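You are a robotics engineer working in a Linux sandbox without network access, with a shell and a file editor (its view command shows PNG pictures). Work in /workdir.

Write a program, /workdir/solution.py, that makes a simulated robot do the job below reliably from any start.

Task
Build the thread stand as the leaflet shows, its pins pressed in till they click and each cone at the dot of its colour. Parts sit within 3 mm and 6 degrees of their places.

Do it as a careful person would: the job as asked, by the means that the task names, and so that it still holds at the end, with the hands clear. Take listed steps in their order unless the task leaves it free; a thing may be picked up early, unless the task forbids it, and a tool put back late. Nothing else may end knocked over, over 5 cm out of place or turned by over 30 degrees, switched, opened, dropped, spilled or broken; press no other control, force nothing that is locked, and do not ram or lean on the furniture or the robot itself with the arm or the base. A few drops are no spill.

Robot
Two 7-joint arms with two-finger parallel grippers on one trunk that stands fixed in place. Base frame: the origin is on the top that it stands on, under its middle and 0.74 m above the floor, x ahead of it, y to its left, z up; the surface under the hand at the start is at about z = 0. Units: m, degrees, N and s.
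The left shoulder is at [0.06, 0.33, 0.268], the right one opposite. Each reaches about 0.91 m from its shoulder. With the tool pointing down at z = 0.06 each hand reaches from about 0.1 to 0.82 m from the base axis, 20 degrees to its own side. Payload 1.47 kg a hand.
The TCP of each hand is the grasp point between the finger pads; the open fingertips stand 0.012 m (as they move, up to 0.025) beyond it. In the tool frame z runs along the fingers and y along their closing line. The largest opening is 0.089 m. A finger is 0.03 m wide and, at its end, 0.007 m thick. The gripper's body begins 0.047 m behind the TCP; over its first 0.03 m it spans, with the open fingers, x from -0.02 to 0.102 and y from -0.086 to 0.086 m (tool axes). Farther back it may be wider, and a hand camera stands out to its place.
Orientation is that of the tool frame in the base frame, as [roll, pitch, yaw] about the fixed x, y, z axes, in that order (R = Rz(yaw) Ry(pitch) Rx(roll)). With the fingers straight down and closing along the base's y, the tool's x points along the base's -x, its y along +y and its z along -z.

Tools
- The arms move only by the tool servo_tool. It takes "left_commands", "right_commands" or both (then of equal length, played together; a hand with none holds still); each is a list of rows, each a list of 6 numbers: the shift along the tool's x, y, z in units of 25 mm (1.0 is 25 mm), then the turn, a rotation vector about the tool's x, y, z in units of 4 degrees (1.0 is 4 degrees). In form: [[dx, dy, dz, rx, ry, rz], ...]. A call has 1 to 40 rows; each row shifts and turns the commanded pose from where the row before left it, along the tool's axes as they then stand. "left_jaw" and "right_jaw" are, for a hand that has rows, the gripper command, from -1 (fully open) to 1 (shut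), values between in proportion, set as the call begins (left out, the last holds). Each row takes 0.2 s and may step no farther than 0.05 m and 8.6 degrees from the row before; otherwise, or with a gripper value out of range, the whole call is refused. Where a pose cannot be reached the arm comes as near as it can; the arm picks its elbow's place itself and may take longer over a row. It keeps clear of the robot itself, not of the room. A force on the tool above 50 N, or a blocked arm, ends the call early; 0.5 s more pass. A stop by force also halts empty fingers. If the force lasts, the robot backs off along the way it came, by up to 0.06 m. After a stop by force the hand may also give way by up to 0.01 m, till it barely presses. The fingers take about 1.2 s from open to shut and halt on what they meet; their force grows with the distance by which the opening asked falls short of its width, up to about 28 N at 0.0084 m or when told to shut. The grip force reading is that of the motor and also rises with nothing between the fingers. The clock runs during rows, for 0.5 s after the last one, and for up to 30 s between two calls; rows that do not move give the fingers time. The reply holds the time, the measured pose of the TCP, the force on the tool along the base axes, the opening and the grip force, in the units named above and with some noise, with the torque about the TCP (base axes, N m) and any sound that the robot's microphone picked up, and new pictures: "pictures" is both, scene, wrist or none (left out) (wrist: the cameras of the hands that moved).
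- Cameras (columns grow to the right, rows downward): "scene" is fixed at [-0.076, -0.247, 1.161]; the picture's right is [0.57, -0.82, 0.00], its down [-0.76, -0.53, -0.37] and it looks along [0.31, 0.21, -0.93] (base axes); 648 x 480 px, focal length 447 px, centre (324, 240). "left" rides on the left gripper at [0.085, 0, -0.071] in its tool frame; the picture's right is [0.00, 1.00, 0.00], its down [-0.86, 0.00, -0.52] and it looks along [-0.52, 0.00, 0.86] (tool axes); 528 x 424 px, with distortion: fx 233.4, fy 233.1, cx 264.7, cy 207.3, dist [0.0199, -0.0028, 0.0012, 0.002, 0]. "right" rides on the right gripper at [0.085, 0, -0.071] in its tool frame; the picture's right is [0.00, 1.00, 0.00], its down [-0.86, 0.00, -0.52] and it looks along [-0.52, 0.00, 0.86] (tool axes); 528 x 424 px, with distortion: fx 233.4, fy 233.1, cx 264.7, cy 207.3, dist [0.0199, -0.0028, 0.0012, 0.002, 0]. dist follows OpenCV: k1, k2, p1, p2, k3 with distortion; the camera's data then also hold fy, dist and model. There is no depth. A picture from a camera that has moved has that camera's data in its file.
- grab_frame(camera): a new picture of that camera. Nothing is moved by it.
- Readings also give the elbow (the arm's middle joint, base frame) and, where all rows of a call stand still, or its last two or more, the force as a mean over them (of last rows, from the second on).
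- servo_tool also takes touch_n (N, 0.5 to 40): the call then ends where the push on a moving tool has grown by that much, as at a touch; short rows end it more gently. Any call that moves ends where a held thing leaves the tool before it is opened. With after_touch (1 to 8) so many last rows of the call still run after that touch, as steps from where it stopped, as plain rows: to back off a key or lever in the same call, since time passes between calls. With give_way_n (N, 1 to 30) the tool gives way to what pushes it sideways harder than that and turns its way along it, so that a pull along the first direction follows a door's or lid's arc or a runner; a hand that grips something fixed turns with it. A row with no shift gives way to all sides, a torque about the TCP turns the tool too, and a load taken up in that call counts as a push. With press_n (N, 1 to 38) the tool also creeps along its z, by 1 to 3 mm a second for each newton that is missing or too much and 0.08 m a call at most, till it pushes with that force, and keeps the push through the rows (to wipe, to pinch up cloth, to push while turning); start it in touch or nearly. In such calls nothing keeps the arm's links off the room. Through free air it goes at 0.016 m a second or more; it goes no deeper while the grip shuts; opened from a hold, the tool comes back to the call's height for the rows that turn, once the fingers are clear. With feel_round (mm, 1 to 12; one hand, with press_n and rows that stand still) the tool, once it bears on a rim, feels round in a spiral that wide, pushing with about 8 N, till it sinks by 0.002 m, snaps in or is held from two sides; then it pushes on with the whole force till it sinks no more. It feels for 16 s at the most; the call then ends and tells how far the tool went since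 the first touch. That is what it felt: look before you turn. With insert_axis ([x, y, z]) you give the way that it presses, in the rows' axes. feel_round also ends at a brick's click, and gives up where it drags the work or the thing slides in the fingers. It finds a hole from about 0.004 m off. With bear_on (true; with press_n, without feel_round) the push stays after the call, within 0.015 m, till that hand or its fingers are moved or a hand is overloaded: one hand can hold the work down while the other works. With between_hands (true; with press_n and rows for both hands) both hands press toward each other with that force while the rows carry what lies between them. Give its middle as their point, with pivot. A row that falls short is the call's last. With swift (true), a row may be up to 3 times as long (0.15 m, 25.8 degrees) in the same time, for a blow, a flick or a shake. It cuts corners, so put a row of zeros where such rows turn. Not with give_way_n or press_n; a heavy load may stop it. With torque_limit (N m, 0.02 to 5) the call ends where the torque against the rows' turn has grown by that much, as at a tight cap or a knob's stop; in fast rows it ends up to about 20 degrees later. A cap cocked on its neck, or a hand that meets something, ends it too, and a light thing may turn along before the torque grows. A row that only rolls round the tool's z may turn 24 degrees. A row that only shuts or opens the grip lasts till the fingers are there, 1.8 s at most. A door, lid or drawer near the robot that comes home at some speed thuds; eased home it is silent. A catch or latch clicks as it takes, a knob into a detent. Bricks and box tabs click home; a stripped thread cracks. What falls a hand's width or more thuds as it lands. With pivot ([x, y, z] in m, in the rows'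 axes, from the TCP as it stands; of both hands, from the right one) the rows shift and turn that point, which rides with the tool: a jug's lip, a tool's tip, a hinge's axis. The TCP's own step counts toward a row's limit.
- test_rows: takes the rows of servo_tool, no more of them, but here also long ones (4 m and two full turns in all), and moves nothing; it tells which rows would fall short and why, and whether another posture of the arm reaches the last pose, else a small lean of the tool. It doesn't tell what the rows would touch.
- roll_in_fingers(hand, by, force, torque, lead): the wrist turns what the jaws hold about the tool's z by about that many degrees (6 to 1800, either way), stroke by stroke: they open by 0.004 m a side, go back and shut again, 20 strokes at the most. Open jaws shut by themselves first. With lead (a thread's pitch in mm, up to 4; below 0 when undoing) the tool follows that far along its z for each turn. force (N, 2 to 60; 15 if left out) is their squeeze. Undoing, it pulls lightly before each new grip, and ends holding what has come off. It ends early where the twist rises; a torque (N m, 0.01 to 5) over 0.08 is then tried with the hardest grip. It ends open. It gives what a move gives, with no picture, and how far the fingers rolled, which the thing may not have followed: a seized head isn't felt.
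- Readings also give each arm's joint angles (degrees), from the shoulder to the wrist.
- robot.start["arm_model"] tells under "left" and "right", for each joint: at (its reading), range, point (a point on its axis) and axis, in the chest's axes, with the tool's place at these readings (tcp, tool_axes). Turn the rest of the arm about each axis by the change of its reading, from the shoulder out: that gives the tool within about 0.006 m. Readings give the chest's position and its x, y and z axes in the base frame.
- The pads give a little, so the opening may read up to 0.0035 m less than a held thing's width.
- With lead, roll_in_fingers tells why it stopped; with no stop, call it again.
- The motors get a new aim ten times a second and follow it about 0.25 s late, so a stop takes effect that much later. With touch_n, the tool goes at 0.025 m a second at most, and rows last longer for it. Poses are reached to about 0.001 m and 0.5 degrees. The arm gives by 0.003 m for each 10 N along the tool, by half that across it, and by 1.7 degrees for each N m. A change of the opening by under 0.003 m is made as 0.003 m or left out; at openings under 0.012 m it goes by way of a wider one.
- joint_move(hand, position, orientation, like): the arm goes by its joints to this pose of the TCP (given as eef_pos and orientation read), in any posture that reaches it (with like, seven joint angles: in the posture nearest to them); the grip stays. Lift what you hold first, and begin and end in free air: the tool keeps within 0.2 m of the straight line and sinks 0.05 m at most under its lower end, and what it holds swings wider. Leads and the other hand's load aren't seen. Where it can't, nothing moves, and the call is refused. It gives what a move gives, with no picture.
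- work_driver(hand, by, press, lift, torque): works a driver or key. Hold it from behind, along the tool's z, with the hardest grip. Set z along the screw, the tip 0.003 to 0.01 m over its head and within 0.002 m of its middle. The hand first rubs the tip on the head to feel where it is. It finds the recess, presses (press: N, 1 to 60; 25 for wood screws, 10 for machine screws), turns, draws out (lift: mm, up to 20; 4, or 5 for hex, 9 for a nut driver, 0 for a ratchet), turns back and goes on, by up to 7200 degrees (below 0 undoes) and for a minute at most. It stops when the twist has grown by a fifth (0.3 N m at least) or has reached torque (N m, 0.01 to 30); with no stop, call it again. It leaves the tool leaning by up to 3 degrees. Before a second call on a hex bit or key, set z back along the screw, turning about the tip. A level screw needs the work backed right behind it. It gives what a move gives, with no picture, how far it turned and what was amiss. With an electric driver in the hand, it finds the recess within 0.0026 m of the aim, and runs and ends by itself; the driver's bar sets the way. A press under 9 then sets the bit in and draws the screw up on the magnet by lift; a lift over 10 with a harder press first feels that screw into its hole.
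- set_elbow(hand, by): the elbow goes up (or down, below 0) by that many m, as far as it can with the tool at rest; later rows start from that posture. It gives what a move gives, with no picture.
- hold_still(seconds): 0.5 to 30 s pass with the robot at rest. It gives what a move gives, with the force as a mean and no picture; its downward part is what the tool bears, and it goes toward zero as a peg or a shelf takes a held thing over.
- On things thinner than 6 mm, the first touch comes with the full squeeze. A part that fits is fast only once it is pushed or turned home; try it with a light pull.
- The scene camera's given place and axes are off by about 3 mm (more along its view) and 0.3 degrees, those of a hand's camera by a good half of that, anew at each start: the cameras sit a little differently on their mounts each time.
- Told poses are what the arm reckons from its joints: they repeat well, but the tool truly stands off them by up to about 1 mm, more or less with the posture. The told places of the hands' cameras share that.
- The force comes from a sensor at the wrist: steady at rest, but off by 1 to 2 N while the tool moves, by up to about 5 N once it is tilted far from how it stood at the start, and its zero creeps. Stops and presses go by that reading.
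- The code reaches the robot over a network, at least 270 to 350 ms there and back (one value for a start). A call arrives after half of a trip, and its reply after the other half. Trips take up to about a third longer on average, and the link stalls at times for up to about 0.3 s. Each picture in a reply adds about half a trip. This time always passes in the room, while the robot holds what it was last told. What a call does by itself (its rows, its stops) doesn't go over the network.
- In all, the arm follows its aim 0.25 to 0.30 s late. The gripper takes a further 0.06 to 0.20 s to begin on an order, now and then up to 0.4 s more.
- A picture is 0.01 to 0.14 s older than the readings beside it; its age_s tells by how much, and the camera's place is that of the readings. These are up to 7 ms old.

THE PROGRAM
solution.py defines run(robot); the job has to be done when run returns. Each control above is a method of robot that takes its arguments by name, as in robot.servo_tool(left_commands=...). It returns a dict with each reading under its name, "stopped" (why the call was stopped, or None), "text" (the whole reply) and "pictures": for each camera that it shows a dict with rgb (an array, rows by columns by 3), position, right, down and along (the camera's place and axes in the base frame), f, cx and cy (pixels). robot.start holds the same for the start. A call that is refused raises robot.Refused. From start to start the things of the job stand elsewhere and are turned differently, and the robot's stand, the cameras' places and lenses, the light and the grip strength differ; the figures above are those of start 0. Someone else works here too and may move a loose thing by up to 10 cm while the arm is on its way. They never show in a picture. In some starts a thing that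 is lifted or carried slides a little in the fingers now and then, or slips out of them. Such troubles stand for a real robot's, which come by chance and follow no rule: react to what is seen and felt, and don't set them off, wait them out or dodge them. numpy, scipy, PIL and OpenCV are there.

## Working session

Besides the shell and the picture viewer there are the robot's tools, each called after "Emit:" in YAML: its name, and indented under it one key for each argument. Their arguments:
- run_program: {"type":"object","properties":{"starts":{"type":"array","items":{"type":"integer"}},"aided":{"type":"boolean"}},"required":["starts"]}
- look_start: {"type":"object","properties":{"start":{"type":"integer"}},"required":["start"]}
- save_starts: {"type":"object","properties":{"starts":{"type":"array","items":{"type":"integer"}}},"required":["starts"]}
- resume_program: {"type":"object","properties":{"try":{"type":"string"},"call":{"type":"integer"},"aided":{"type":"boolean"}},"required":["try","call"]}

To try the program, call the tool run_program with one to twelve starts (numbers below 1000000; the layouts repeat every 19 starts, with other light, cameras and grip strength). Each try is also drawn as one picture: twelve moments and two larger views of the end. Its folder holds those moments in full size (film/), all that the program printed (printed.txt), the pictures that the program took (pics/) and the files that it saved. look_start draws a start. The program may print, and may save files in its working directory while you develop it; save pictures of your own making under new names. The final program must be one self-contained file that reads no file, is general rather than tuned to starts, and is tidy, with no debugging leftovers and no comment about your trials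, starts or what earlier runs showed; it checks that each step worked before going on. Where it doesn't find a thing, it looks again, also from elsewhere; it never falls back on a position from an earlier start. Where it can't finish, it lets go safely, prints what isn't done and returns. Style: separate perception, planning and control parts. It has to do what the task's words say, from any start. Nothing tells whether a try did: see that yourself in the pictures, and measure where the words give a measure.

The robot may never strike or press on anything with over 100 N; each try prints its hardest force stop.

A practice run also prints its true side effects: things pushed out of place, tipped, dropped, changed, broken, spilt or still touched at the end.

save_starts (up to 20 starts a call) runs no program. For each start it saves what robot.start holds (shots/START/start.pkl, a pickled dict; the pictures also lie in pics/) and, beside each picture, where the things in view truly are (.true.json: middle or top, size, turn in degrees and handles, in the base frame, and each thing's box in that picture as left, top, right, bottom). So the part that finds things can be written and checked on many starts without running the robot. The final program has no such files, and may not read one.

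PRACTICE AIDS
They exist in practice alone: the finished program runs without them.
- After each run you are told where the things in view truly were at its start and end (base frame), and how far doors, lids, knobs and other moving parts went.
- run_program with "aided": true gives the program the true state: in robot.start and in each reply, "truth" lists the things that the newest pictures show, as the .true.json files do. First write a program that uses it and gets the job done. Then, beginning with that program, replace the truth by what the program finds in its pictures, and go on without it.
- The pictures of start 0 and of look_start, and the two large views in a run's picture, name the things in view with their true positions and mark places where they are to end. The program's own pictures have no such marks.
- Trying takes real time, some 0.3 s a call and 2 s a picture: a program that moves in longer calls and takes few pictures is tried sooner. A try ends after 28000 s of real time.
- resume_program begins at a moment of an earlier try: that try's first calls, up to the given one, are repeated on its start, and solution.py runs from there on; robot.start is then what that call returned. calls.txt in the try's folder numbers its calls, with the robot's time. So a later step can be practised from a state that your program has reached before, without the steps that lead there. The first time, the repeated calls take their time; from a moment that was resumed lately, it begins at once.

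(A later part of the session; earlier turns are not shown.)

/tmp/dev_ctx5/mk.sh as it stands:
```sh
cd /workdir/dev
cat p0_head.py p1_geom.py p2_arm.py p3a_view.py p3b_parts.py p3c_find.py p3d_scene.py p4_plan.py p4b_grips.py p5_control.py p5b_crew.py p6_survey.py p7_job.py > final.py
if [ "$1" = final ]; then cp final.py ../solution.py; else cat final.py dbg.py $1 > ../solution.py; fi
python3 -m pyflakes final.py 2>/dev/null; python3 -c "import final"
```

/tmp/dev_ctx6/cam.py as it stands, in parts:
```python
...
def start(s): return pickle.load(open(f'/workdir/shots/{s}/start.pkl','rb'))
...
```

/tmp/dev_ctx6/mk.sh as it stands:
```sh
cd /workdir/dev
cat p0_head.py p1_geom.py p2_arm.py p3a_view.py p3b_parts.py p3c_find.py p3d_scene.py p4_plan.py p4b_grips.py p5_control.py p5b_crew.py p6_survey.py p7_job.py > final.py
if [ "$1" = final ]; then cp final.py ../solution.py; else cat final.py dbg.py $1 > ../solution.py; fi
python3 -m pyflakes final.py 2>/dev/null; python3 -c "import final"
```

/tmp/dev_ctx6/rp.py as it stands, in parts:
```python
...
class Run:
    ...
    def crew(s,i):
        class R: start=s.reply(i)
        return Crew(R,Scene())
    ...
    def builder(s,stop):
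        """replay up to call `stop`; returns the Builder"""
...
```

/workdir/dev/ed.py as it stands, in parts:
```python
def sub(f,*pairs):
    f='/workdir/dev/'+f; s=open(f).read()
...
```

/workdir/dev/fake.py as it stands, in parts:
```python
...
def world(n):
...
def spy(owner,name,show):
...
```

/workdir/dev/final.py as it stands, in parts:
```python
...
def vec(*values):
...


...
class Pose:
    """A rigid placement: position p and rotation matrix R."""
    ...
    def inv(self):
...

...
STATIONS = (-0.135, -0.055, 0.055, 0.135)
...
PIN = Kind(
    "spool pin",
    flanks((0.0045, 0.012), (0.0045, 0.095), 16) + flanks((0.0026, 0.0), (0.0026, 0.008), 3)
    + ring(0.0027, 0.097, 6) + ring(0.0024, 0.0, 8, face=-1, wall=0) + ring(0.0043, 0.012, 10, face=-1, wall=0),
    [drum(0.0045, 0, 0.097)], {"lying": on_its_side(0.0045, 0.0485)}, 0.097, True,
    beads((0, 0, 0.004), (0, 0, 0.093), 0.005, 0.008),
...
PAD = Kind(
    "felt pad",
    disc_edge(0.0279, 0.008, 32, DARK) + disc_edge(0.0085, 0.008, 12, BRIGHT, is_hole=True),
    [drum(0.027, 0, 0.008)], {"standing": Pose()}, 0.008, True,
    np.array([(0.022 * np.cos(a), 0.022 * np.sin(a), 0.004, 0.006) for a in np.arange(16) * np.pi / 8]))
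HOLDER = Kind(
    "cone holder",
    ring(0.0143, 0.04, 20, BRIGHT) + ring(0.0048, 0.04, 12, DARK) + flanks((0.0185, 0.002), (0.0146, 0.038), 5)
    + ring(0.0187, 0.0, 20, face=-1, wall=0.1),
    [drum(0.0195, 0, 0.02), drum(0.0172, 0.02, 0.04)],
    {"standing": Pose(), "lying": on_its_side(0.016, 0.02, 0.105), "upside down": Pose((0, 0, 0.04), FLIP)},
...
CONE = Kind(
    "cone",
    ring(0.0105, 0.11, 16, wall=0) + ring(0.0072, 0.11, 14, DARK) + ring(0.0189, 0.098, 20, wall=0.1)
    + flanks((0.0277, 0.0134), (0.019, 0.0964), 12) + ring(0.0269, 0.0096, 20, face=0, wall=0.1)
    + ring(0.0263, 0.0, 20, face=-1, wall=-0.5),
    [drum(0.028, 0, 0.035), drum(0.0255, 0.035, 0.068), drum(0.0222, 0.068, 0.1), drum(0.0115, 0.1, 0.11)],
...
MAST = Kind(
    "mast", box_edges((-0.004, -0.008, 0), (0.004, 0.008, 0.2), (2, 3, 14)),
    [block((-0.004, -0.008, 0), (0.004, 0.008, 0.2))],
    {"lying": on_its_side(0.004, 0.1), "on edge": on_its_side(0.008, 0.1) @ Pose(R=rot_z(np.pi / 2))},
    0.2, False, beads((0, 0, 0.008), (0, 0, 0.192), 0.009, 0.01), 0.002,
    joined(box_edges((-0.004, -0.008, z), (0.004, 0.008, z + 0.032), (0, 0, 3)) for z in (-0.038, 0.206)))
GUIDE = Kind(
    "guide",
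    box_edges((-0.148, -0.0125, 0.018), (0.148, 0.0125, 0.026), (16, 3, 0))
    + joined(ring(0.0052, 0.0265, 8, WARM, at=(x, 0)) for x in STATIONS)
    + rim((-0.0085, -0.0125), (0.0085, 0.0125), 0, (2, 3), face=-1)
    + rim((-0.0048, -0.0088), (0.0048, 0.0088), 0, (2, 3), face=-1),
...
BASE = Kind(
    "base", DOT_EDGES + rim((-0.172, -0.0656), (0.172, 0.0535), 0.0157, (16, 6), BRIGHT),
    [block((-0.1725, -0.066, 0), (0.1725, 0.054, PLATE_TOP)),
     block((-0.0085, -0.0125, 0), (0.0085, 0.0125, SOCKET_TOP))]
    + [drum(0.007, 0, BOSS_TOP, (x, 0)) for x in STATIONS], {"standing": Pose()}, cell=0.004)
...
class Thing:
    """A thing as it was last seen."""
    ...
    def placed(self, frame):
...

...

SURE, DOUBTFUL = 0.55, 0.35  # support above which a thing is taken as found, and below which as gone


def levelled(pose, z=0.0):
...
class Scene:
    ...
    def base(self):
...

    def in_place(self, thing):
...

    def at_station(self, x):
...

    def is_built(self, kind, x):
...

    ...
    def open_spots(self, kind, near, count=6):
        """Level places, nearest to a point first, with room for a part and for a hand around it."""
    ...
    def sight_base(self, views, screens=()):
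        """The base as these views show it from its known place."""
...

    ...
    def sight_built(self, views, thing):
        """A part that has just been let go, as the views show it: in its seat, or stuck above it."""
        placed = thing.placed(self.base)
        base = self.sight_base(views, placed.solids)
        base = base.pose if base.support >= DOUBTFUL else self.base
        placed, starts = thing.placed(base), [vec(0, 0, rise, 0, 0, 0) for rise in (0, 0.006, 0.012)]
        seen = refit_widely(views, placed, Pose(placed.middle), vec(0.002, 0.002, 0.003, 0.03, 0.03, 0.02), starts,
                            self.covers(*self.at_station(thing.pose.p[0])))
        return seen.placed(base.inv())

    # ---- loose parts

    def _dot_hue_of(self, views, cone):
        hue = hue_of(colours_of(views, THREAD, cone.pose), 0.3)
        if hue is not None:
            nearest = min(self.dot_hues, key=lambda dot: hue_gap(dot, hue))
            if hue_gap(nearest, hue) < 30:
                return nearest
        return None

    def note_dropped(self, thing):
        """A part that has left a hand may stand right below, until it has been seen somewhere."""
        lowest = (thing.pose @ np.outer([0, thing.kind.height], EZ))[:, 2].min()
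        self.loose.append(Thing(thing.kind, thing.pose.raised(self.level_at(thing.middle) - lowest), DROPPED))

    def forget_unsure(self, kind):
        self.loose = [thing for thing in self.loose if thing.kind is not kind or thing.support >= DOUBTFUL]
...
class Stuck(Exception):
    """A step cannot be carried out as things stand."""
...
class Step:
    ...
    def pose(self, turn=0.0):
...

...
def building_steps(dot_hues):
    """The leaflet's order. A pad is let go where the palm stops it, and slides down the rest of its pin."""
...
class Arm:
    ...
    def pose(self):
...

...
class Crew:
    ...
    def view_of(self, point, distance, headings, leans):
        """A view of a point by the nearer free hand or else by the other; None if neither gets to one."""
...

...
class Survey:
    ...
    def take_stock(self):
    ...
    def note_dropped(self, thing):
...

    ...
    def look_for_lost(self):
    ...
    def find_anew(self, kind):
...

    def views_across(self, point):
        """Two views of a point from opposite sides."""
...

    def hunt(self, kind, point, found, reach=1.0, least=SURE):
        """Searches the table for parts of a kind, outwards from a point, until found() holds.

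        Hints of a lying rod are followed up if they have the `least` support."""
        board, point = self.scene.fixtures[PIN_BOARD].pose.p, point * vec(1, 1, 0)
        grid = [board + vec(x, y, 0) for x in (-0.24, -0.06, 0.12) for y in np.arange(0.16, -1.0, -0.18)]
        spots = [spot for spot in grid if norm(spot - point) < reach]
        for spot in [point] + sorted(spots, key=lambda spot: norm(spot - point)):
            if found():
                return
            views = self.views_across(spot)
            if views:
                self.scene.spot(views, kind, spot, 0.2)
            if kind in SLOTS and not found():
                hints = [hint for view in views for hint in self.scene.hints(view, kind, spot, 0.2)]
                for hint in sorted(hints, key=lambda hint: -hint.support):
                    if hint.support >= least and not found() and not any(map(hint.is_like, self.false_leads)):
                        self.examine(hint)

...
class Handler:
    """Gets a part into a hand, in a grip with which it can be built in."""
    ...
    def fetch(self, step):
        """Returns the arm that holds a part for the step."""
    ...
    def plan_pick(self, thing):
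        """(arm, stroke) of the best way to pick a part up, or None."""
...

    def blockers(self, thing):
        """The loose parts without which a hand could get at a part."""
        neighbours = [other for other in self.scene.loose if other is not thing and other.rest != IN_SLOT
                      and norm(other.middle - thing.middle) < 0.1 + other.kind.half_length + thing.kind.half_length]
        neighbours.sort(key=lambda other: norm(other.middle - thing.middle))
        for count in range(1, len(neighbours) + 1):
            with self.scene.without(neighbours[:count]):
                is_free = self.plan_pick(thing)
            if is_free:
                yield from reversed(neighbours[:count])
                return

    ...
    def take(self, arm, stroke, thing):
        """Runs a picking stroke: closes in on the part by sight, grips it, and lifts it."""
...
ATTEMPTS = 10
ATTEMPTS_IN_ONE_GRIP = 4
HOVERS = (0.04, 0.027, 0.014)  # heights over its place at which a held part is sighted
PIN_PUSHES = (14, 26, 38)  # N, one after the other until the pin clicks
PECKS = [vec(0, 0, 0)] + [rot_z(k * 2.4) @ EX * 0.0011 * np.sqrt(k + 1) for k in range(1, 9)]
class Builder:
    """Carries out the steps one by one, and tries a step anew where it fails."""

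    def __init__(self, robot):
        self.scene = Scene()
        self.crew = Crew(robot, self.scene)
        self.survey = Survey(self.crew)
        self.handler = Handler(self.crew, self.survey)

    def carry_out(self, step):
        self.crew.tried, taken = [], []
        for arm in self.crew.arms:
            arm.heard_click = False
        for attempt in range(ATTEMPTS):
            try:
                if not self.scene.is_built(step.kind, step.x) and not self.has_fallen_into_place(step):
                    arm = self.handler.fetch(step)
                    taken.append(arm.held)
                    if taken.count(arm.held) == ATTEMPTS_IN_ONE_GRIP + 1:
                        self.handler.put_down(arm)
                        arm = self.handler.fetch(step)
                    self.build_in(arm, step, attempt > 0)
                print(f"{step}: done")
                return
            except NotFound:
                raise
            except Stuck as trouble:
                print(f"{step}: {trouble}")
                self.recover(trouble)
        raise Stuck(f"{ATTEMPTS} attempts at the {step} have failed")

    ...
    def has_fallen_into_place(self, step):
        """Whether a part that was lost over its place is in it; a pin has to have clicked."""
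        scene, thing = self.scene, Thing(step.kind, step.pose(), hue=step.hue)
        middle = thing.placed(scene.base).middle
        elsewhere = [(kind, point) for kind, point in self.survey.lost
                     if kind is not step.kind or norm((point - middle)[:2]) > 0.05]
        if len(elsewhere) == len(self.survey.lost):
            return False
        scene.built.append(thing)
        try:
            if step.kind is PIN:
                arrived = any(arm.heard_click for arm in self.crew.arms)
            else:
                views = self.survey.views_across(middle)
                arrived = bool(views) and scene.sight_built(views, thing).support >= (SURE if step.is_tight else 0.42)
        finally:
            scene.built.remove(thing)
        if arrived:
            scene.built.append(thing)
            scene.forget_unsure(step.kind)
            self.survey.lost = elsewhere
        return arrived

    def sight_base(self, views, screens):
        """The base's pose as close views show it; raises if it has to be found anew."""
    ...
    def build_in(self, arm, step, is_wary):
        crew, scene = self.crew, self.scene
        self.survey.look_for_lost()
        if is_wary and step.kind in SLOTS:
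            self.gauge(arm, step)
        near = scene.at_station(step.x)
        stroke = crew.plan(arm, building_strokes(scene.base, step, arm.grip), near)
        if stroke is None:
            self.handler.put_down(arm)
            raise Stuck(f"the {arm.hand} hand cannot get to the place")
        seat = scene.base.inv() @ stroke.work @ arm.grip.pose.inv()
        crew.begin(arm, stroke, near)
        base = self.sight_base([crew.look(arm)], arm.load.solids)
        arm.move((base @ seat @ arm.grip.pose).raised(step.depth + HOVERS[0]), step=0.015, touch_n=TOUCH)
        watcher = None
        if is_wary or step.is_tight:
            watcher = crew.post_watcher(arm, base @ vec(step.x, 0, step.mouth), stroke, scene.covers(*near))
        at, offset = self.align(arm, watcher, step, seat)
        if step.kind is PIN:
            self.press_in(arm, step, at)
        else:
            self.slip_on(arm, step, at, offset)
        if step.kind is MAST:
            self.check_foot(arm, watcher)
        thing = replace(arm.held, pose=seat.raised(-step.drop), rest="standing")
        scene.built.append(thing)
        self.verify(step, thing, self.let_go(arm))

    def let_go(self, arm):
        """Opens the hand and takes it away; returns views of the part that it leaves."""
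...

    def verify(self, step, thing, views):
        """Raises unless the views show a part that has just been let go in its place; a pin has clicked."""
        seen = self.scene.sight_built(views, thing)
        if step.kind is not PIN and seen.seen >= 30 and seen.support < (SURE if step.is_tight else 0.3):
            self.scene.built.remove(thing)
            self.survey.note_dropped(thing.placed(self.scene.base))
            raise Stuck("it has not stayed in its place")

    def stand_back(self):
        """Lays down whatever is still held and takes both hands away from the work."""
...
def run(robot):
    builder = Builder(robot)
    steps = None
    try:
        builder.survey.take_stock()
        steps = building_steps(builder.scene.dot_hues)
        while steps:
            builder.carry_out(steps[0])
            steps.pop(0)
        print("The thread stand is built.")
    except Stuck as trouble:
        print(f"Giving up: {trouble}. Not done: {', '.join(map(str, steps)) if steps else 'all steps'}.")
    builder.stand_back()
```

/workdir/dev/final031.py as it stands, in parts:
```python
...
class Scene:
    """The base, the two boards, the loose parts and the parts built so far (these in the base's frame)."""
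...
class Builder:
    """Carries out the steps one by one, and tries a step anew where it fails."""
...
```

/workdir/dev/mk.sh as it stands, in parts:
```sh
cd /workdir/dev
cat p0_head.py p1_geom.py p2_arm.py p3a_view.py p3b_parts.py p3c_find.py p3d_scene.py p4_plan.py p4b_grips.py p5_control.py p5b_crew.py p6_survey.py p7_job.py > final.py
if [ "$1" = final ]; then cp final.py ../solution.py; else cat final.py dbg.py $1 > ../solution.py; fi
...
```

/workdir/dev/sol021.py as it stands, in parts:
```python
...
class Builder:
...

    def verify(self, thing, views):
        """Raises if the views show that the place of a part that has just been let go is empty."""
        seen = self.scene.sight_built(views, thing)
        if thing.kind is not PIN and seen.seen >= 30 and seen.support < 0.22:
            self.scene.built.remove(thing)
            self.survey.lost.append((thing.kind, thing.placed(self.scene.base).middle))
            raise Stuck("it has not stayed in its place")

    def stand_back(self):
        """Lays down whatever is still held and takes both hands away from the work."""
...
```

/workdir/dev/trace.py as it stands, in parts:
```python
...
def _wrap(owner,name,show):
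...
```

```bash
cd /workdir; sed -n 1,140p dev/p4_plan.py; cat dev/fake.py; cat dev/all.sh; grep -n "def tool_down" -A6 dev/p*.py
```

```text
# =====================================================================================
# Planning: free space, postures and paths
# =====================================================================================


class Stuck(Exception):
    """A step cannot be carried out as things stand."""


SIGHT = 0.04  # gaps wider than this do not matter
ROOMY = 0.012  # a hand that has this much room is content


def sphere_gap(a, ra, b, rb):
    square = (a ** 2).sum(-1)[..., None] + (b ** 2).sum(-1)[..., None, :] - 2 * a @ np.swapaxes(b, -1, -2)
    return (np.sqrt(np.maximum(square, 0)) - ra[:, None] - rb).min((-1, -2))


def gap_between(a, b):
    return float(sphere_gap(a[:, :3], a[:, 3], b[:, :3], b[:, 3]))


class Space:
    """What one arm has to keep clear of; on a stroke, the hand may pass close by the `near` solids."""

    def __init__(self, hand, solids, near, other_arm):
        self.hand, self.solids, self.spheres = hand, solids + near, other_arm
        self.allowance = np.repeat([0, ROOMY], [len(solids), len(near)])
        middles = np.array([solid.pose.p for solid in self.solids])
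        extents = np.array([np.abs(solid.pose.R) @ solid.half for solid in self.solids])
        self.low, self.high = middles - extents, middles + extents

    def _gap(self, centres, radii, lenient=False):
        points, r = centres.reshape(-1, 3), np.tile(radii, len(centres))
        gap = np.full(len(points), SIGHT)
        low, high = points.min(0) - radii.max() - SIGHT, points.max(0) + radii.max() + SIGHT
        for k in np.flatnonzero(((self.high > low) & (self.low < high)).all(1)):
            distance = self.solids[k].distance(points) - r
            gap = np.minimum(gap, distance + lenient * self.allowance[k] * (distance > 0))
        gap = gap.reshape(len(centres), -1).min(1)
        reach = self.spheres[:, 3:]
        near = self.spheres[((self.spheres[:, :3] + reach > low) & (self.spheres[:, :3] - reach < high)).all(1)]
        if len(near):
            gap = np.minimum(gap, sphere_gap(centres, radii, near[:, :3], near[:, 3]) - 0.006)
        return gap

    def tool_gap(self, poses, tool):
        """Least gap between the hand alone and the things around it, over the poses."""
        return self._gap(np.stack([pose @ tool[:, :3] for pose in poses]), tool[:, 3], True).min()

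    def arm_gap(self, q, tool, with_tool=True):
        """Gap between the arm and everything else, itself included, in each posture."""
        links = placed_spheres(self.hand, np.atleast_2d(q), tool)
        gaps = [self._gap(*link) - 0.004 for link in links[1:6]]
        gaps += [np.minimum(sphere_gap(*links[i], *links[j]) - room, SIGHT) for (i, j), room in LINK_PAIRS.items()]
        if with_tool:
            gaps.append(self._gap(*links[6]))
        return np.min(gaps, 0)


@dataclass
class Stroke:
    """One way to run the tool along straight lines through `poses`; its work is done at the second one.

    Once planned, it has the arm's postures at its beginning and at its work."""
    poses: list
    tool: np.ndarray
    cost: float = 0.0
    grip: object = None
    postures: tuple = ()

    @property
    def work(self):
        return self.poses[:2][-1]


def samples_along(poses):
    out = [poses[0]]
    for a, b in zip(poses, poses[1:]):
        count = int(np.ceil(max(norm(b.p - a.p) / 0.012, a.turn_to(b) / 5)))
        out += [a.toward(b, (i + 1) / count) for i in range(count)]
    return out


def posture_cost(hand, q):
    """Prefers the plain posture, away from joint limits and from a stretched or folded arm."""
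    weakest = np.linalg.svd(jacobian(hand, q), compute_uv=False)[..., -1]
    return (4 * np.maximum(0.25 - limit_margin(q), 0) + 40 * np.maximum(0.05 - weakest, 0)
            + 3 * np.maximum(np.abs(q[..., 1]) - 0.9, 0) + 0.15 * np.abs(q[..., 4]) + 0.15 * np.abs(q[..., 2]))


def run_along(space, poses, tool, postures, caution=1.0):
    """What it costs to run the tool through the poses from each posture, and where the arm ends.

    The cost is infinite where the arm cannot."""
    q, left, costs, ends = postures, np.arange(len(postures)), np.zeros(len(postures)), postures.copy()
    samples = samples_along(poses)
    for index, pose in enumerate(samples):
        if not len(q):
            break
        before = q
        q, missed = follow(space.hand, q, pose, 2)
        free = (missed < 5e-4) & (limit_margin(q) > 0.07 * caution) & (np.abs(q - before).max(1) < 0.3 - 0.1 * caution)
        if index % 3 == 0 or index == len(samples) - 1:
            gap = space.arm_gap(q, tool, with_tool=False)
            free &= gap > 0.005 * caution - 0.003
            costs[left] = np.maximum(costs[left], 3 * np.maximum(1 - gap / 0.025, 0) ** 2 + posture_cost(space.hand, q))
        costs[left[~free]] = np.inf
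        q, left = q[free], left[free]
    ends[left] = q
    return costs, ends


def with_best_posture(space, stroke, postures, cost_to):
    """The stroke in the cheapest of the postures for its work, and with that added to its cost."""
    costs, entries = run_along(space, stroke.poses[1::-1], stroke.tool, postures)
    free = np.isfinite(costs)
    if len(stroke.poses) > 2:
        costs[free] = np.maximum(costs[free], run_along(space, stroke.poses[1:], stroke.tool, postures[free])[0])
    costs += cost_to(entries) + 4 * np.maximum(0.12 - np.abs(entries[:, 1]), 0)
    best = costs.argmin()
    return replace(stroke, cost=stroke.cost + costs[best], postures=(entries[best], postures[best]))


def travel_cost(start, is_loaded, postures):
    """A wrist that bends over to its other side swings the tool high and wide, which a load is spared."""
    swing = 2.5 * (postures[:, 5] * start[5] < 0) if is_loaded else 0.6 * (postures[:, 5] < 0)
    return swing + 0.4 * np.linalg.norm((postures - start) * JOINT_COST, axis=1)


def best_stroke(space, strokes, cost_to, least=0.002):
    """The cheapest of the strokes that the whole arm can run freely, or None; `cost_to` rates the way to postures."""
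    best = Stroke([], None, np.inf)
    for tier, group in itertools.groupby(sorted(strokes, key=lambda s: s.cost), lambda s: int(s.cost)):
        if tier + 0.5 > best.cost:
            break
        options = []
        for stroke in group:
            postures = postures_for(space.hand, stroke.work)
            gap = space.tool_gap(samples_along(stroke.poses), stroke.tool) if len(postures) else -1
"""kinematic stand-in with oracle perception, to exercise planning offline"""
import sys,json,pickle,time,glob; sys.path.insert(0,'/workdir/dev')
import final
from final import *
np.set_printoptions(suppress=True,linewidth=170,precision=2)
class Fake:
    class Refused(Exception): pass
    def __init__(s,start):
        s.start=dict(start); s.q={h:joints_from(h,start[h+'_joint angles']) for h in HANDS}; s.w={h:0.0888 for h in HANDS}; s.f={h:0 for h in HANDS}
        s.aim={h:tool_pose(h,s.q[h]) for h in HANDS}; s.calls=0; s.moves=0; s.start.update(s.reply())
    def reply(s):
        r={'text':'','stopped':None,'pictures':{}}; s.calls+=1
        for h in HANDS:
            p=tool_pose(h,s.q[h]); r[h+'_eef_pos']=p.p; r[h+'_orientation']=Rotation.from_matrix(p.R).as_euler('xyz',degrees=True)
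            r[h+'_joint angles']=joints_as_read(h,s.q[h]); r[h+'_opening']=s.w[h]; r[h+'_grip_force']=s.f[h]
        return r
    def joint_move(s,hand,position,like,orientation):
        s.q[hand]=joints_from(hand,like); s.aim[hand]=tool_pose(hand,s.q[hand]); s.moves+=1; return s.reply()
    def servo_tool(s,**k):
        for h in HANDS:
            for row in k.get(h+'_commands',()):
                s.aim[h]=s.aim[h]@Pose(np.array(row[:3])*.025,rot_of(np.radians(np.array(row[3:])*4)))
                s.q[h]=np.clip(follow(h,s.q[h][None],s.aim[h])[0][0],JOINT_LOW,JOINT_HIGH)
            if h+'_jaw' in k: s.w[h]=(1-k[h+'_jaw'])/2*FULL_OPENING; s.f[h]=0
        return s.reply()
def _close(a,kind,w): a.robot.w[a.hand]=w; a.robot.f[a.hand]=20; a.readings.update(a.robot.reply()); return True
Arm.close=_close
def _press(b,arm,step,at): arm.move(at)
Builder.press_in=_press
class V:
    def __init__(s,p): s.pose=p
    def moved(s,m): return s
Crew.view=lambda c,a: V(a.pose)
final.refit=lambda v,t,*a,**k: replace(t,support=.9,seen=100)
final.refit_widely=lambda v,t,*a,**k: replace(t,support=.9,seen=100)
final.fit_outline=lambda v,o,p,*a,**k: Fit(p,100,.9)
Scene.check=lambda *a: []
Scene.spot=lambda *a: None
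Scene.hints=lambda *a: []
Builder.gauge=lambda *a: None
KN={'felt pad':PAD,'cone holder':HOLDER,'overlocking cone':CONE,'thread guide':GUIDE}
HUE={'blue':220,'green':120,'red':0,'yellow':55}
def world(n):
    T={}
    for c in('scene','left','right'):
        for x in json.load(open(f'/workdir/shots/{n}/pics/000_{c}.true.json'))['things']: T[(x['name'],tuple(x['centre']))]=x
    T=list(T.values()); b=Builder(Fake(pickle.load(open(f'/workdir/shots/{n}/start.pkl','rb')))); sc=b.scene
    g=lambda name:[x for x in T if x['name'].endswith(name)]
    x=g('stand base')[0]; sc.move_fixture(BASE,Pose(vec(*x['centre'][:2],0),rot_z(np.radians(x['yaw'])))@Pose((0,.006,0)))
    m=vec(*g('guide mast')[0]['centre'][:2],0)-vec(.125,.02,0)
    sc.move_fixture(CONE_BOARD,Pose(m)); sc.move_fixture(PIN_BOARD,Pose(m+vec(0,.67,0))); sc.furnish(); sc.dot_hues=list(HUE.values())
    for name,kind in KN.items():
        for x in g(name):
            rest='standing' if x['tilt']<30 else 'lying' if x['tilt']<130 else 'upside down'
            z=x['foot_top_z'][0] if rest!='lying' else sc.level_at(vec(*x['centre']))
            sc.loose.append(Thing(kind,Pose(vec(*x['centre'][:2],z),rot_z(np.radians(x['yaw'])))@kind.rests[rest],rest,.9,100,HUE.get(x['name'].split()[0])))
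    if not sc.at_hand(CONE,220): sc.loose.append(Thing(CONE,Pose((.104,-.479,0)),'standing',.9,100,220))
    if not sc.at_hand(CONE,0): sc.loose.append(Thing(CONE,Pose((.16,-.25,0),rot_z(1.))@CONE.rests['lying'],'lying',.9,100,0))
    for x in (-.12,-.032):
        for y in (-.055,.055):
            p=sc.fixtures[PIN_BOARD].pose@vec(x,y,.009)
            if len(sc.at_hand(PAD))<4 and all(norm(t.pose.p-p)>.05 for t in sc.loose): sc.loose.append(Thing(PAD,Pose(p),'standing',.9,100))
    return b
def build(b,steps=None,quiet=True):
    import io,contextlib
    out=io.StringIO(); t=time.process_time(); ok=True
    with contextlib.redirect_stdout(out):
        for st in steps or building_steps(b.scene.dot_hues):
            try: b.carry_out(st)
            except Stuck as e: print('GIVE UP',e); ok=False; break
    L=[l for l in out.getvalue().splitlines() if not l.endswith(': done')]
    return ok,L,time.process_time()-t
def spy(owner,name,show):
    f=getattr(owner,name)
    def g(*a,**k):
        r=f(*a,**k); m=show(r,*a)
        if m: print(name,m)
        return r
    setattr(owner,name,g)
spy(Crew,'post_watcher',lambda r,c,a,*x: not r and f'NONE {a.held.kind.name}')
spy(Handler,'hand_over',lambda r,*a: str(r))
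_rel=Arm.release
def _release(a): a.last=a.load; _rel(a)
Arm.release=_release
def _laid(r,h,a):
    t=a.last; k=t.kind; up=t.pose.R[2]
    def m(n):
        w=k.rests[n].R[2]
        return up[2]*w[2]+(norm(up[:2])*norm(w[:2]) if k.is_round else np.abs(up[:2])@np.abs(w[:2]))
    t.rest=max(k.rests,key=m)
    if m(t.rest)<.97: t.pose=Pose(vec(*t.middle[:2],h.scene.level_at(t.middle)),rot_z(np.arctan2(-t.pose.axis[1],-t.pose.axis[0])))@k.rests[t.rest]
    t=laid_flat(t,h.scene.level_at(t.middle)); h.scene.forget_unsure(k); h.scene.loose.append(t); h.survey.lost.pop(); return k.name+' '+t.rest
spy(Handler,'put_down',_laid)
if __name__=='__main__':
    for n in sys.argv[1:]:
        b=world(int(n)); ok,L,t=build(b); r=b.crew.arms[0].robot
        print(n,ok,f'cpu {t:.0f} calls {r.calls} jm {r.moves}',' | '.join(L)[:400],flush=True)
(python3 fake.py 0 1 2 3 4 5 6 7 8 9 > /tmp/a.txt 2>&1 &  python3 fake.py 10 11 12 13 14 15 16 17 18 > /tmp/b.txt 2>&1; wait); cat /tmp/a.txt /tmp/b.txt | sed 's/has come to a posture that does not serve/BADPOSTURE/g; s/post_watcher/pw/g; s/neither hand can get at/NOHAND/g' | cut -c1-220
dev/p1_geom.py:112:def tool_down(heading, lean=0.0):
dev/p1_geom.py-113-    """Tool orientation with the camera on the side `heading` (degrees about z).
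dev/p1_geom.py-114-
dev/p1_geom.py-115-    A positive lean tips the hand away from that side, which lifts the camera."""
dev/p1_geom.py-116-    return rot_z(np.radians(heading)) @ FLIP @ rot_y(np.radians(lean))
dev/p1_geom.py-117-
dev/p1_geom.py-118-
```

```bash
cd /workdir/dev; mkdir -p old31; cp p*.py old31/; python3 - <<'E'
from ed import *
sub('p3d_scene.py',
'''SURE, DOUBTFUL = 0.55, 0.35  # support above which a thing is taken as found, and below which as gone
''',
'''SURE, DOUBTFUL = 0.55, 0.35  # support above which a thing is taken as found, and below which as gone
FAINT = (PAD, HOLDER)  # kinds whose edges are hard to make out on the base
''',
'''        """A part that has just been let go, as the views show it: in its seat, or stuck above it."""''',
'''        """A built part as the views show it: in its seat, or stuck above it."""''',
'''        return seen.placed(base.inv())
''',
'''        return seen.placed(base.inv())

    def has_left(self, views, thing):
        """Whether the views show that a built part is not in its place; a pin that has clicked stays."""
        if thing.kind is PIN:
            return False
        seen = self.sight_built(views, thing)
        is_in_view = seen.seen >= max(30, 0.4 * len(thing.kind.outline))
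        return is_in_view and seen.support < (0.3 if thing.kind in FAINT else SURE)

    def shows_base(self, views):
        return bool(views) and self.sight_base(views).support >= SURE

    def strays(self, views):
        """Of the uppermost parts on the pins, those that have left their places."""
        tops = [thing for x in STATIONS for thing in self.at_station(x)[-1:]]
        return [thing for thing in tops if self.has_left(views, thing)] if self.shows_base(views) else []
''')
sub('p6_survey.py',
'''    def hunt(self, kind, point, found, reach=1.0, least=SURE):''',
'''    def views_of_stand(self):
        """Views of the row of pins from both sides, slanting enough to see under the guide."""
        middle, yaw = self.scene.base @ vec(0, 0, 0.12), np.degrees(self.scene.base.yaw)
        views = [self.crew.view_of(middle, 0.3, yaw + side + vec(-30, -15, 0, 15, 30), (0, 15)) for side in (90, 270)]
        return [view for view in views if view]

    def inspect(self):
        """Looks the stand over, and takes note of the built parts that have left their places."""
        views = self.views_of_stand()
        if not self.scene.shows_base(views):
            self.find_anew(BASE)
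            views = self.views_of_stand()
        for thing in self.scene.strays(views):
            print(f"A {thing.kind.name} has left its place.")
            self.note_dropped(self.scene.in_place(thing))
            self.scene.built.remove(thing)

    def hunt(self, kind, point, found, reach=1.0, least=SURE):''')
sub('p7_job.py',
'''    def blockers(self, thing):''',
'''    def take_off(self, built):
        """Takes a built part off the stand again."""
        scene = self.scene
        self.survey.look_for_lost()
        thing = replace(scene.in_place(built), support=1.0)
        scene.built.remove(built)
        scene.loose.append(thing)
        try:
            plan = self.plan_pick(thing)
            if plan is None:
                raise Stuck(f"neither hand can take the {thing.kind.name} off")
            self.take(*plan, thing)
        finally:
            if thing in scene.loose:
                scene.loose.remove(thing)
                scene.built.append(built)

    def blockers(self, thing):''',
'''ATTEMPTS_IN_ONE_GRIP = 4
''','''ATTEMPTS_IN_ONE_GRIP = 4
STEPS_DONE_TWICE = 8
''',
'''    """Carries out the steps one by one, and tries a step anew where it fails."""
''','''    """Carries out the steps one by one, and tries a step anew where it fails or comes undone."""
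''',
'''        self.handler = Handler(self.crew, self.survey)

''','''        self.handler = Handler(self.crew, self.survey)

    def steps_left(self):
        hues = self.scene.dot_hues or [None] * len(STATIONS)
        return [step for step in building_steps(hues) if not self.scene.is_built(step.kind, step.x)]

    def build(self):
        for _ in range(len(self.steps_left()) + STEPS_DONE_TWICE):
            self.carry_out(self.steps_left()[0])
            if not self.steps_left():
                self.survey.inspect()
                if not self.steps_left():
                    return
        raise Stuck("the parts do not stay in their places")

''',
'''                    arm = self.handler.fetch(step)
                    taken.append(arm.held)
''','''                    if self.scene.is_built(GUIDE, 0):
                        self.handler.take_off(self.scene.at_station(0)[-1])
                    arm = self.handler.fetch(step)
                    taken.append(arm.held)
''',
'''                views = self.survey.views_across(middle)
                arrived = bool(views) and scene.sight_built(views, thing).support >= (SURE if step.is_tight else 0.42)
''','''                views, least = self.survey.views_across(middle), 0.42 if step.kind in FAINT else SURE
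                arrived = bool(views) and scene.sight_built(views, thing).support >= least
''',
'''        self.verify(step, thing, self.let_go(arm))
''','''        self.verify(thing, self.let_go(arm))
''',
'''    def verify(self, step, thing, views):
        """Raises unless the views show a part that has just been let go in its place; a pin has clicked."""
        seen = self.scene.sight_built(views, thing)
        if step.kind is not PIN and seen.seen >= 30 and seen.support < (SURE if step.is_tight else 0.3):
            self.scene.built.remove(thing)
            self.survey.note_dropped(thing.placed(self.scene.base))
            raise Stuck("it has not stayed in its place")
''','''    def verify(self, thing, views):
        """Raises if a part that has just been let go is not in its place; looks closer if another seems not to be."""
        if self.scene.has_left(views, thing):
            self.scene.built.remove(thing)
            self.survey.note_dropped(thing.placed(self.scene.base))
            raise Stuck("it has not stayed in its place")
        if self.scene.strays(views):
            self.survey.inspect()
''',
'''    steps = None
    try:
        builder.survey.take_stock()
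        steps = building_steps(builder.scene.dot_hues)
        while steps:
            builder.carry_out(steps[0])
            steps.pop(0)
        print("The thread stand is built.")
    except Stuck as trouble:
        print(f"Giving up: {trouble}. Not done: {', '.join(map(str, steps)) if steps else 'all steps'}.")
''','''    try:
        builder.survey.take_stock()
        builder.build()
        print("The thread stand is built.")
    except Stuck as trouble:
        print(f"Giving up: {trouble}. Not done: {', '.join(map(str, builder.steps_left())) or 'the last inspection'}.")
''')
E
cp ../solution.py /tmp/solution031.py; cmp ../solution.py final031.py && echo same
cat p0_head.py p1_geom.py p2_arm.py p3a_view.py p3b_parts.py p3c_find.py p3d_scene.py p4_plan.py p4b_grips.py p5_control.py p5b_crew.py p6_survey.py p7_job.py > final.py; python3 -m pyflakes final.py; awk 'length>120' final.py; cat x6.py | head -40; cat x4.py | head -60
```

```text
same
_MODE=[0]
# ---- fault injection 4: natural-like slips at a high rate
_P={PIN:.4,PAD:.15,HOLDER:.2,CONE:.2,MAST:.7,GUIDE:.6}
_st={'mode':None,'n':0}
def _drop(arm,why):
    k={arm.hand+'_commands':[[0.]*6]*3}; w=arm.opening; r=arm.robot
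    print('   . INJECT',_now(),why,arm.held.kind.name,arm.load.middle*1e3)
    r.servo_tool(**k,**{arm.hand+'_jaw':1-2*min(max(w+.007,arm.grip.hold.width+.004),.0889)/.0889})
    rep=r.servo_tool(**k,**{arm.hand+'_jaw':1-2*min(w+.012,.0889)/.0889}); arm.readings.update(rep); raise Slipped(arm)
_co=Builder.carry_out
def _carry(b,step): _st['n']=0; return _co(b,step)
Builder.carry_out=_carry
_take0=Handler.take
def _take(h,arm,stroke,thing):
    m=None
    if _MODE[0]==4 and _rng.uniform()<_P[thing.kind]*(1 if _st['n']==0 else .25):
        m=_rng.choice(['lift','station','way','slide'],p=[.45,.25,.15,.15] if thing.kind in SLOTS and thing.rest==IN_SLOT else [.55,.28,.17,0])
    _st['n']+=1; _st['mode']=m; return _take0(h,arm,stroke,thing)
Handler.take=_take
_close0=Handler.close_on
def _close(h,arm,thing,grip):
    import sys
    m=_st['mode'] if sys._getframe(1).f_code.co_name=='take' else None
    if m=='slide':
        d=_rng.uniform(.6,1)*(thing.kind.height-.004-grip.hold.point[2]); arm.move(arm.aim.raised(d)); thing.pose=thing.pose.raised(d); print('   . INJECT',_now(),'slide',round(d*1e3))
    _close0(h,arm,thing,grip)
    if m=='lift':
        h.scene.loose.remove(thing); arm.move(pick_stroke(thing,grip).poses[1].toward(pick_stroke(thing,grip).poses[2],_rng.uniform(.1,1)),step=.02)
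        try: _drop(arm,'lift')
        except Slipped as e: raise _Late(e)
class _Late(Exception): pass
Handler.close_on=_close
def _take2(*a):
    try: return _take(*a)
    except _Late as e: raise e.args[0]
Handler.take=_take2
_sw=Arm.swing_to
def _swing(a,q):
    if a.held and _st['mode']=='way':
        _st['mode']=None; _sw(a,a.q+(q-a.q)*_rng.uniform(.1,1)); _drop(a,'way')
# ---- fault injection 4: natural-like slips at a high rate
_P={PIN:.4,PAD:.15,HOLDER:.2,CONE:.2,MAST:.7,GUIDE:.6}
_st={'mode':None,'n':0}
def _drop(arm,why):
    k={arm.hand+'_commands':[[0.]*6]*3}; w=arm.opening; r=arm.robot
    print('   . INJECT',_now(),why,arm.held.kind.name,arm.load.middle*1e3)
    r.servo_tool(**k,**{arm.hand+'_jaw':1-2*min(max(w+.007,arm.grip.hold.width+.004),.0889)/.0889})
    rep=r.servo_tool(**k,**{arm.hand+'_jaw':1-2*min(w+.012,.0889)/.0889}); arm.readings.update(rep); raise Slipped(arm)
_co=Builder.carry_out
def _carry(b,step): _st['n']=0; return _co(b,step)
Builder.carry_out=_carry
_take0=Handler.take
def _take(h,arm,stroke,thing):
    m=None
    if _rng.uniform()<_P[thing.kind]*(1 if _st['n']==0 else .25):
        m=_rng.choice(['lift','station','way','slide'],p=[.45,.25,.15,.15] if thing.kind in SLOTS and thing.rest==IN_SLOT else [.55,.28,.17,0])
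    _st['n']+=1; _st['mode']=m; return _take0(h,arm,stroke,thing)
Handler.take=_take
_close0=Handler.close_on
def _close(h,arm,thing,grip):
    import sys
    m=_st['mode'] if sys._getframe(1).f_code.co_name=='take' else None
    if m=='slide':
        d=_rng.uniform(.6,1)*(thing.kind.height-.004-grip.hold.point[2]); arm.move(arm.aim.raised(d)); thing.pose=thing.pose.raised(d); print('   . INJECT',_now(),'slide',round(d*1e3))
    _close0(h,arm,thing,grip)
    if m=='lift':
        h.scene.loose.remove(thing); arm.move(pick_stroke(thing,grip).poses[1].toward(pick_stroke(thing,grip).poses[2],_rng.uniform(.1,1)),step=.02)
        try: _drop(arm,'lift')
        except Slipped as e: raise _Late(e)
class _Late(Exception): pass
Handler.close_on=_close
def _take2(*a):
    try: return _take(*a)
    except _Late as e: raise e.args[0]
Handler.take=_take2
_sw=Arm.swing_to
def _swing(a,q):
    if a.held and _st['mode']=='way':
        _st['mode']=None; _sw(a,a.q+(q-a.q)*_rng.uniform(.1,1)); _drop(a,'way')
    return _sw(a,q)
Arm.swing_to=_swing
_al=Builder.align
def _align(b,arm,w,step,seat):
    if _st['mode']=='station':
        _st['mode']=None; arm.move(arm.aim.raised(-_rng.uniform(0,.026)),step=.01); _drop(arm,'station')
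    return _al(b,arm,w,step,seat)
Builder.align=_align
_run0=_run
def _run(robot):
    global _rng
    _rng=np.random.default_rng(int(1e4*abs(robot.start['right_eef_pos'][1]+robot.start['left_eef_pos'][0]))+int(robot.start['pictures']['scene']['f']*100))
    _run0(robot)
python3.13: No module named pyflakes
```

```bash
cd /workdir/dev; cat > fake2.py <<'E'
from fake import *
import io,contextlib
spy(Survey,'views_of_stand',lambda r,*a: len(r)!=2 and f'views {len(r)}')
for n in sys.argv[1:]:
    b=world(int(n)); sc=b.scene; sc.loose=[t for t in sc.loose if t.kind in (MAST,GUIDE)]
    sc.built=[Thing(s.kind,s.pose(),hue=s.hue) for s in building_steps(sc.dot_hues)[:-2]]
    out=io.StringIO(); t=time.process_time()
    with contextlib.redirect_stdout(out):
        try:
            b.build()
            for k,x in enumerate(STATIONS):
                c=sc.at_station(x)[-1]; sc.built.remove(c)
                p=sc.open_spots(CONE,vec(.4,.3*(-1)**k,0))[0]
                sc.loose.append(Thing(CONE,Pose(p),'standing',.9,100,c.hue)); print(k); b.build()
            b.stand_back()
        except Stuck as e: print('GIVE UP',e)
    L=[l for l in out.getvalue().splitlines() if not l.endswith(': done') and l!='put_down guide standing']
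    print(n,f'cpu {time.process_time()-t:.0f}',' | '.join(L)[:300],flush=True)
E
(timeout 560 python3 fake2.py 0 1 2 3 4 5 6 7 8 9 > /tmp/a.txt 2>&1 &  timeout 560 python3 fake2.py 10 11 12 13 14 15 16 17 18 > /tmp/b.txt 2>&1; wait); cat /tmp/a.txt /tmp/b.txt
```

```text
0 cpu 15 0 | 1 | 2 | 3
1 cpu 20 0 | 1 | 2 | 3
2 cpu 20 hand_over True | 0 | 1 | 2 | 3
3 cpu 28 0 | 1 | 2 | 3
4 cpu 24 0 | 1 | 2 | 3
5 cpu 23 0 | 1 | 2 | 3
6 cpu 19 0 | 1 | 2 | 3
7 cpu 20 0 | 1 | 2 | 3
8 cpu 15 0 | 1 | 2 | 3
9 cpu 21 0 | 1 | 2 | 3
10 cpu 21 0 | 1 | 2 | 3
11 cpu 18 hand_over True | 0 | 1 | 2 | 3
12 cpu 21 0 | 1 | 2 | 3
13 cpu 19 0 | 1 | 2 | 3
14 cpu 34 hand_over True | 0 | 1 | 2 | 3
15 cpu 43 post_watcher NONE mast | 0 | 1 | 2 | 3
16 cpu 15 0 | 1 | 2 | 3
17 cpu 20 0 | 1 | 2 | 3
18 cpu 22 0 | 1 | 2 | 3
```

```bash
cd /workdir/dev; cat > x8.py <<'E'
# ---- fault injection 8: a part is only believed to be built
_st={}
_co=Builder.carry_out
def _carry(b,step):
    if not _st.get('done') and step.kind is _st['kind'] and step.x==_st['x']:
        _st['done']=True; _st['blind']=True; print('INJECT',_st['mode'],step)
        b.scene.built.append(Thing(step.kind,step.pose(),hue=step.hue)); return
    return _co(b,step)
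Builder.carry_out=_carry
_strays=Scene.strays
def _str(s,views):
    if _st.get('blind'):
        if _st['mode']=='guide' and not s.is_built(GUIDE,0) or _st['mode']=='mast' and not s.is_built(MAST,0): return []
        r=_strays(s,views)
        if r:
            _st['blind']=False
            s.loose=[t for t in s.loose if t.kind is not CONE or _st['kind'] is not CONE]
        return r
    return _strays(s,views)
Scene.strays=_str
_wrap(Survey,'views_of_stand',lambda r,s: f'{len(r)}')
_wrap(Handler,'take_off',lambda r,*a: 'ok')
_run0=_run
def _run(robot):
    rng=np.random.default_rng(int(1e4*abs(robot.start['right_eef_pos'][1]+robot.start['left_eef_pos'][0]))+int(robot.start['pictures']['scene']['f']*100))
    m=rng.choice(['guide','mast','pad','holder'],p=[.6,.2,.1,.1])
    _st.update(mode=m,kind={'pad':PAD,'holder':HOLDER}.get(m,CONE),x=STATIONS[rng.integers(4 if m in('guide','mast') else 3)])
    _run0(robot)
E
cat trace.py x8.py > x8all.py; sh mk.sh x8all.py; cd ..; python3 -c "import solution"
```

```text
(no output)
```

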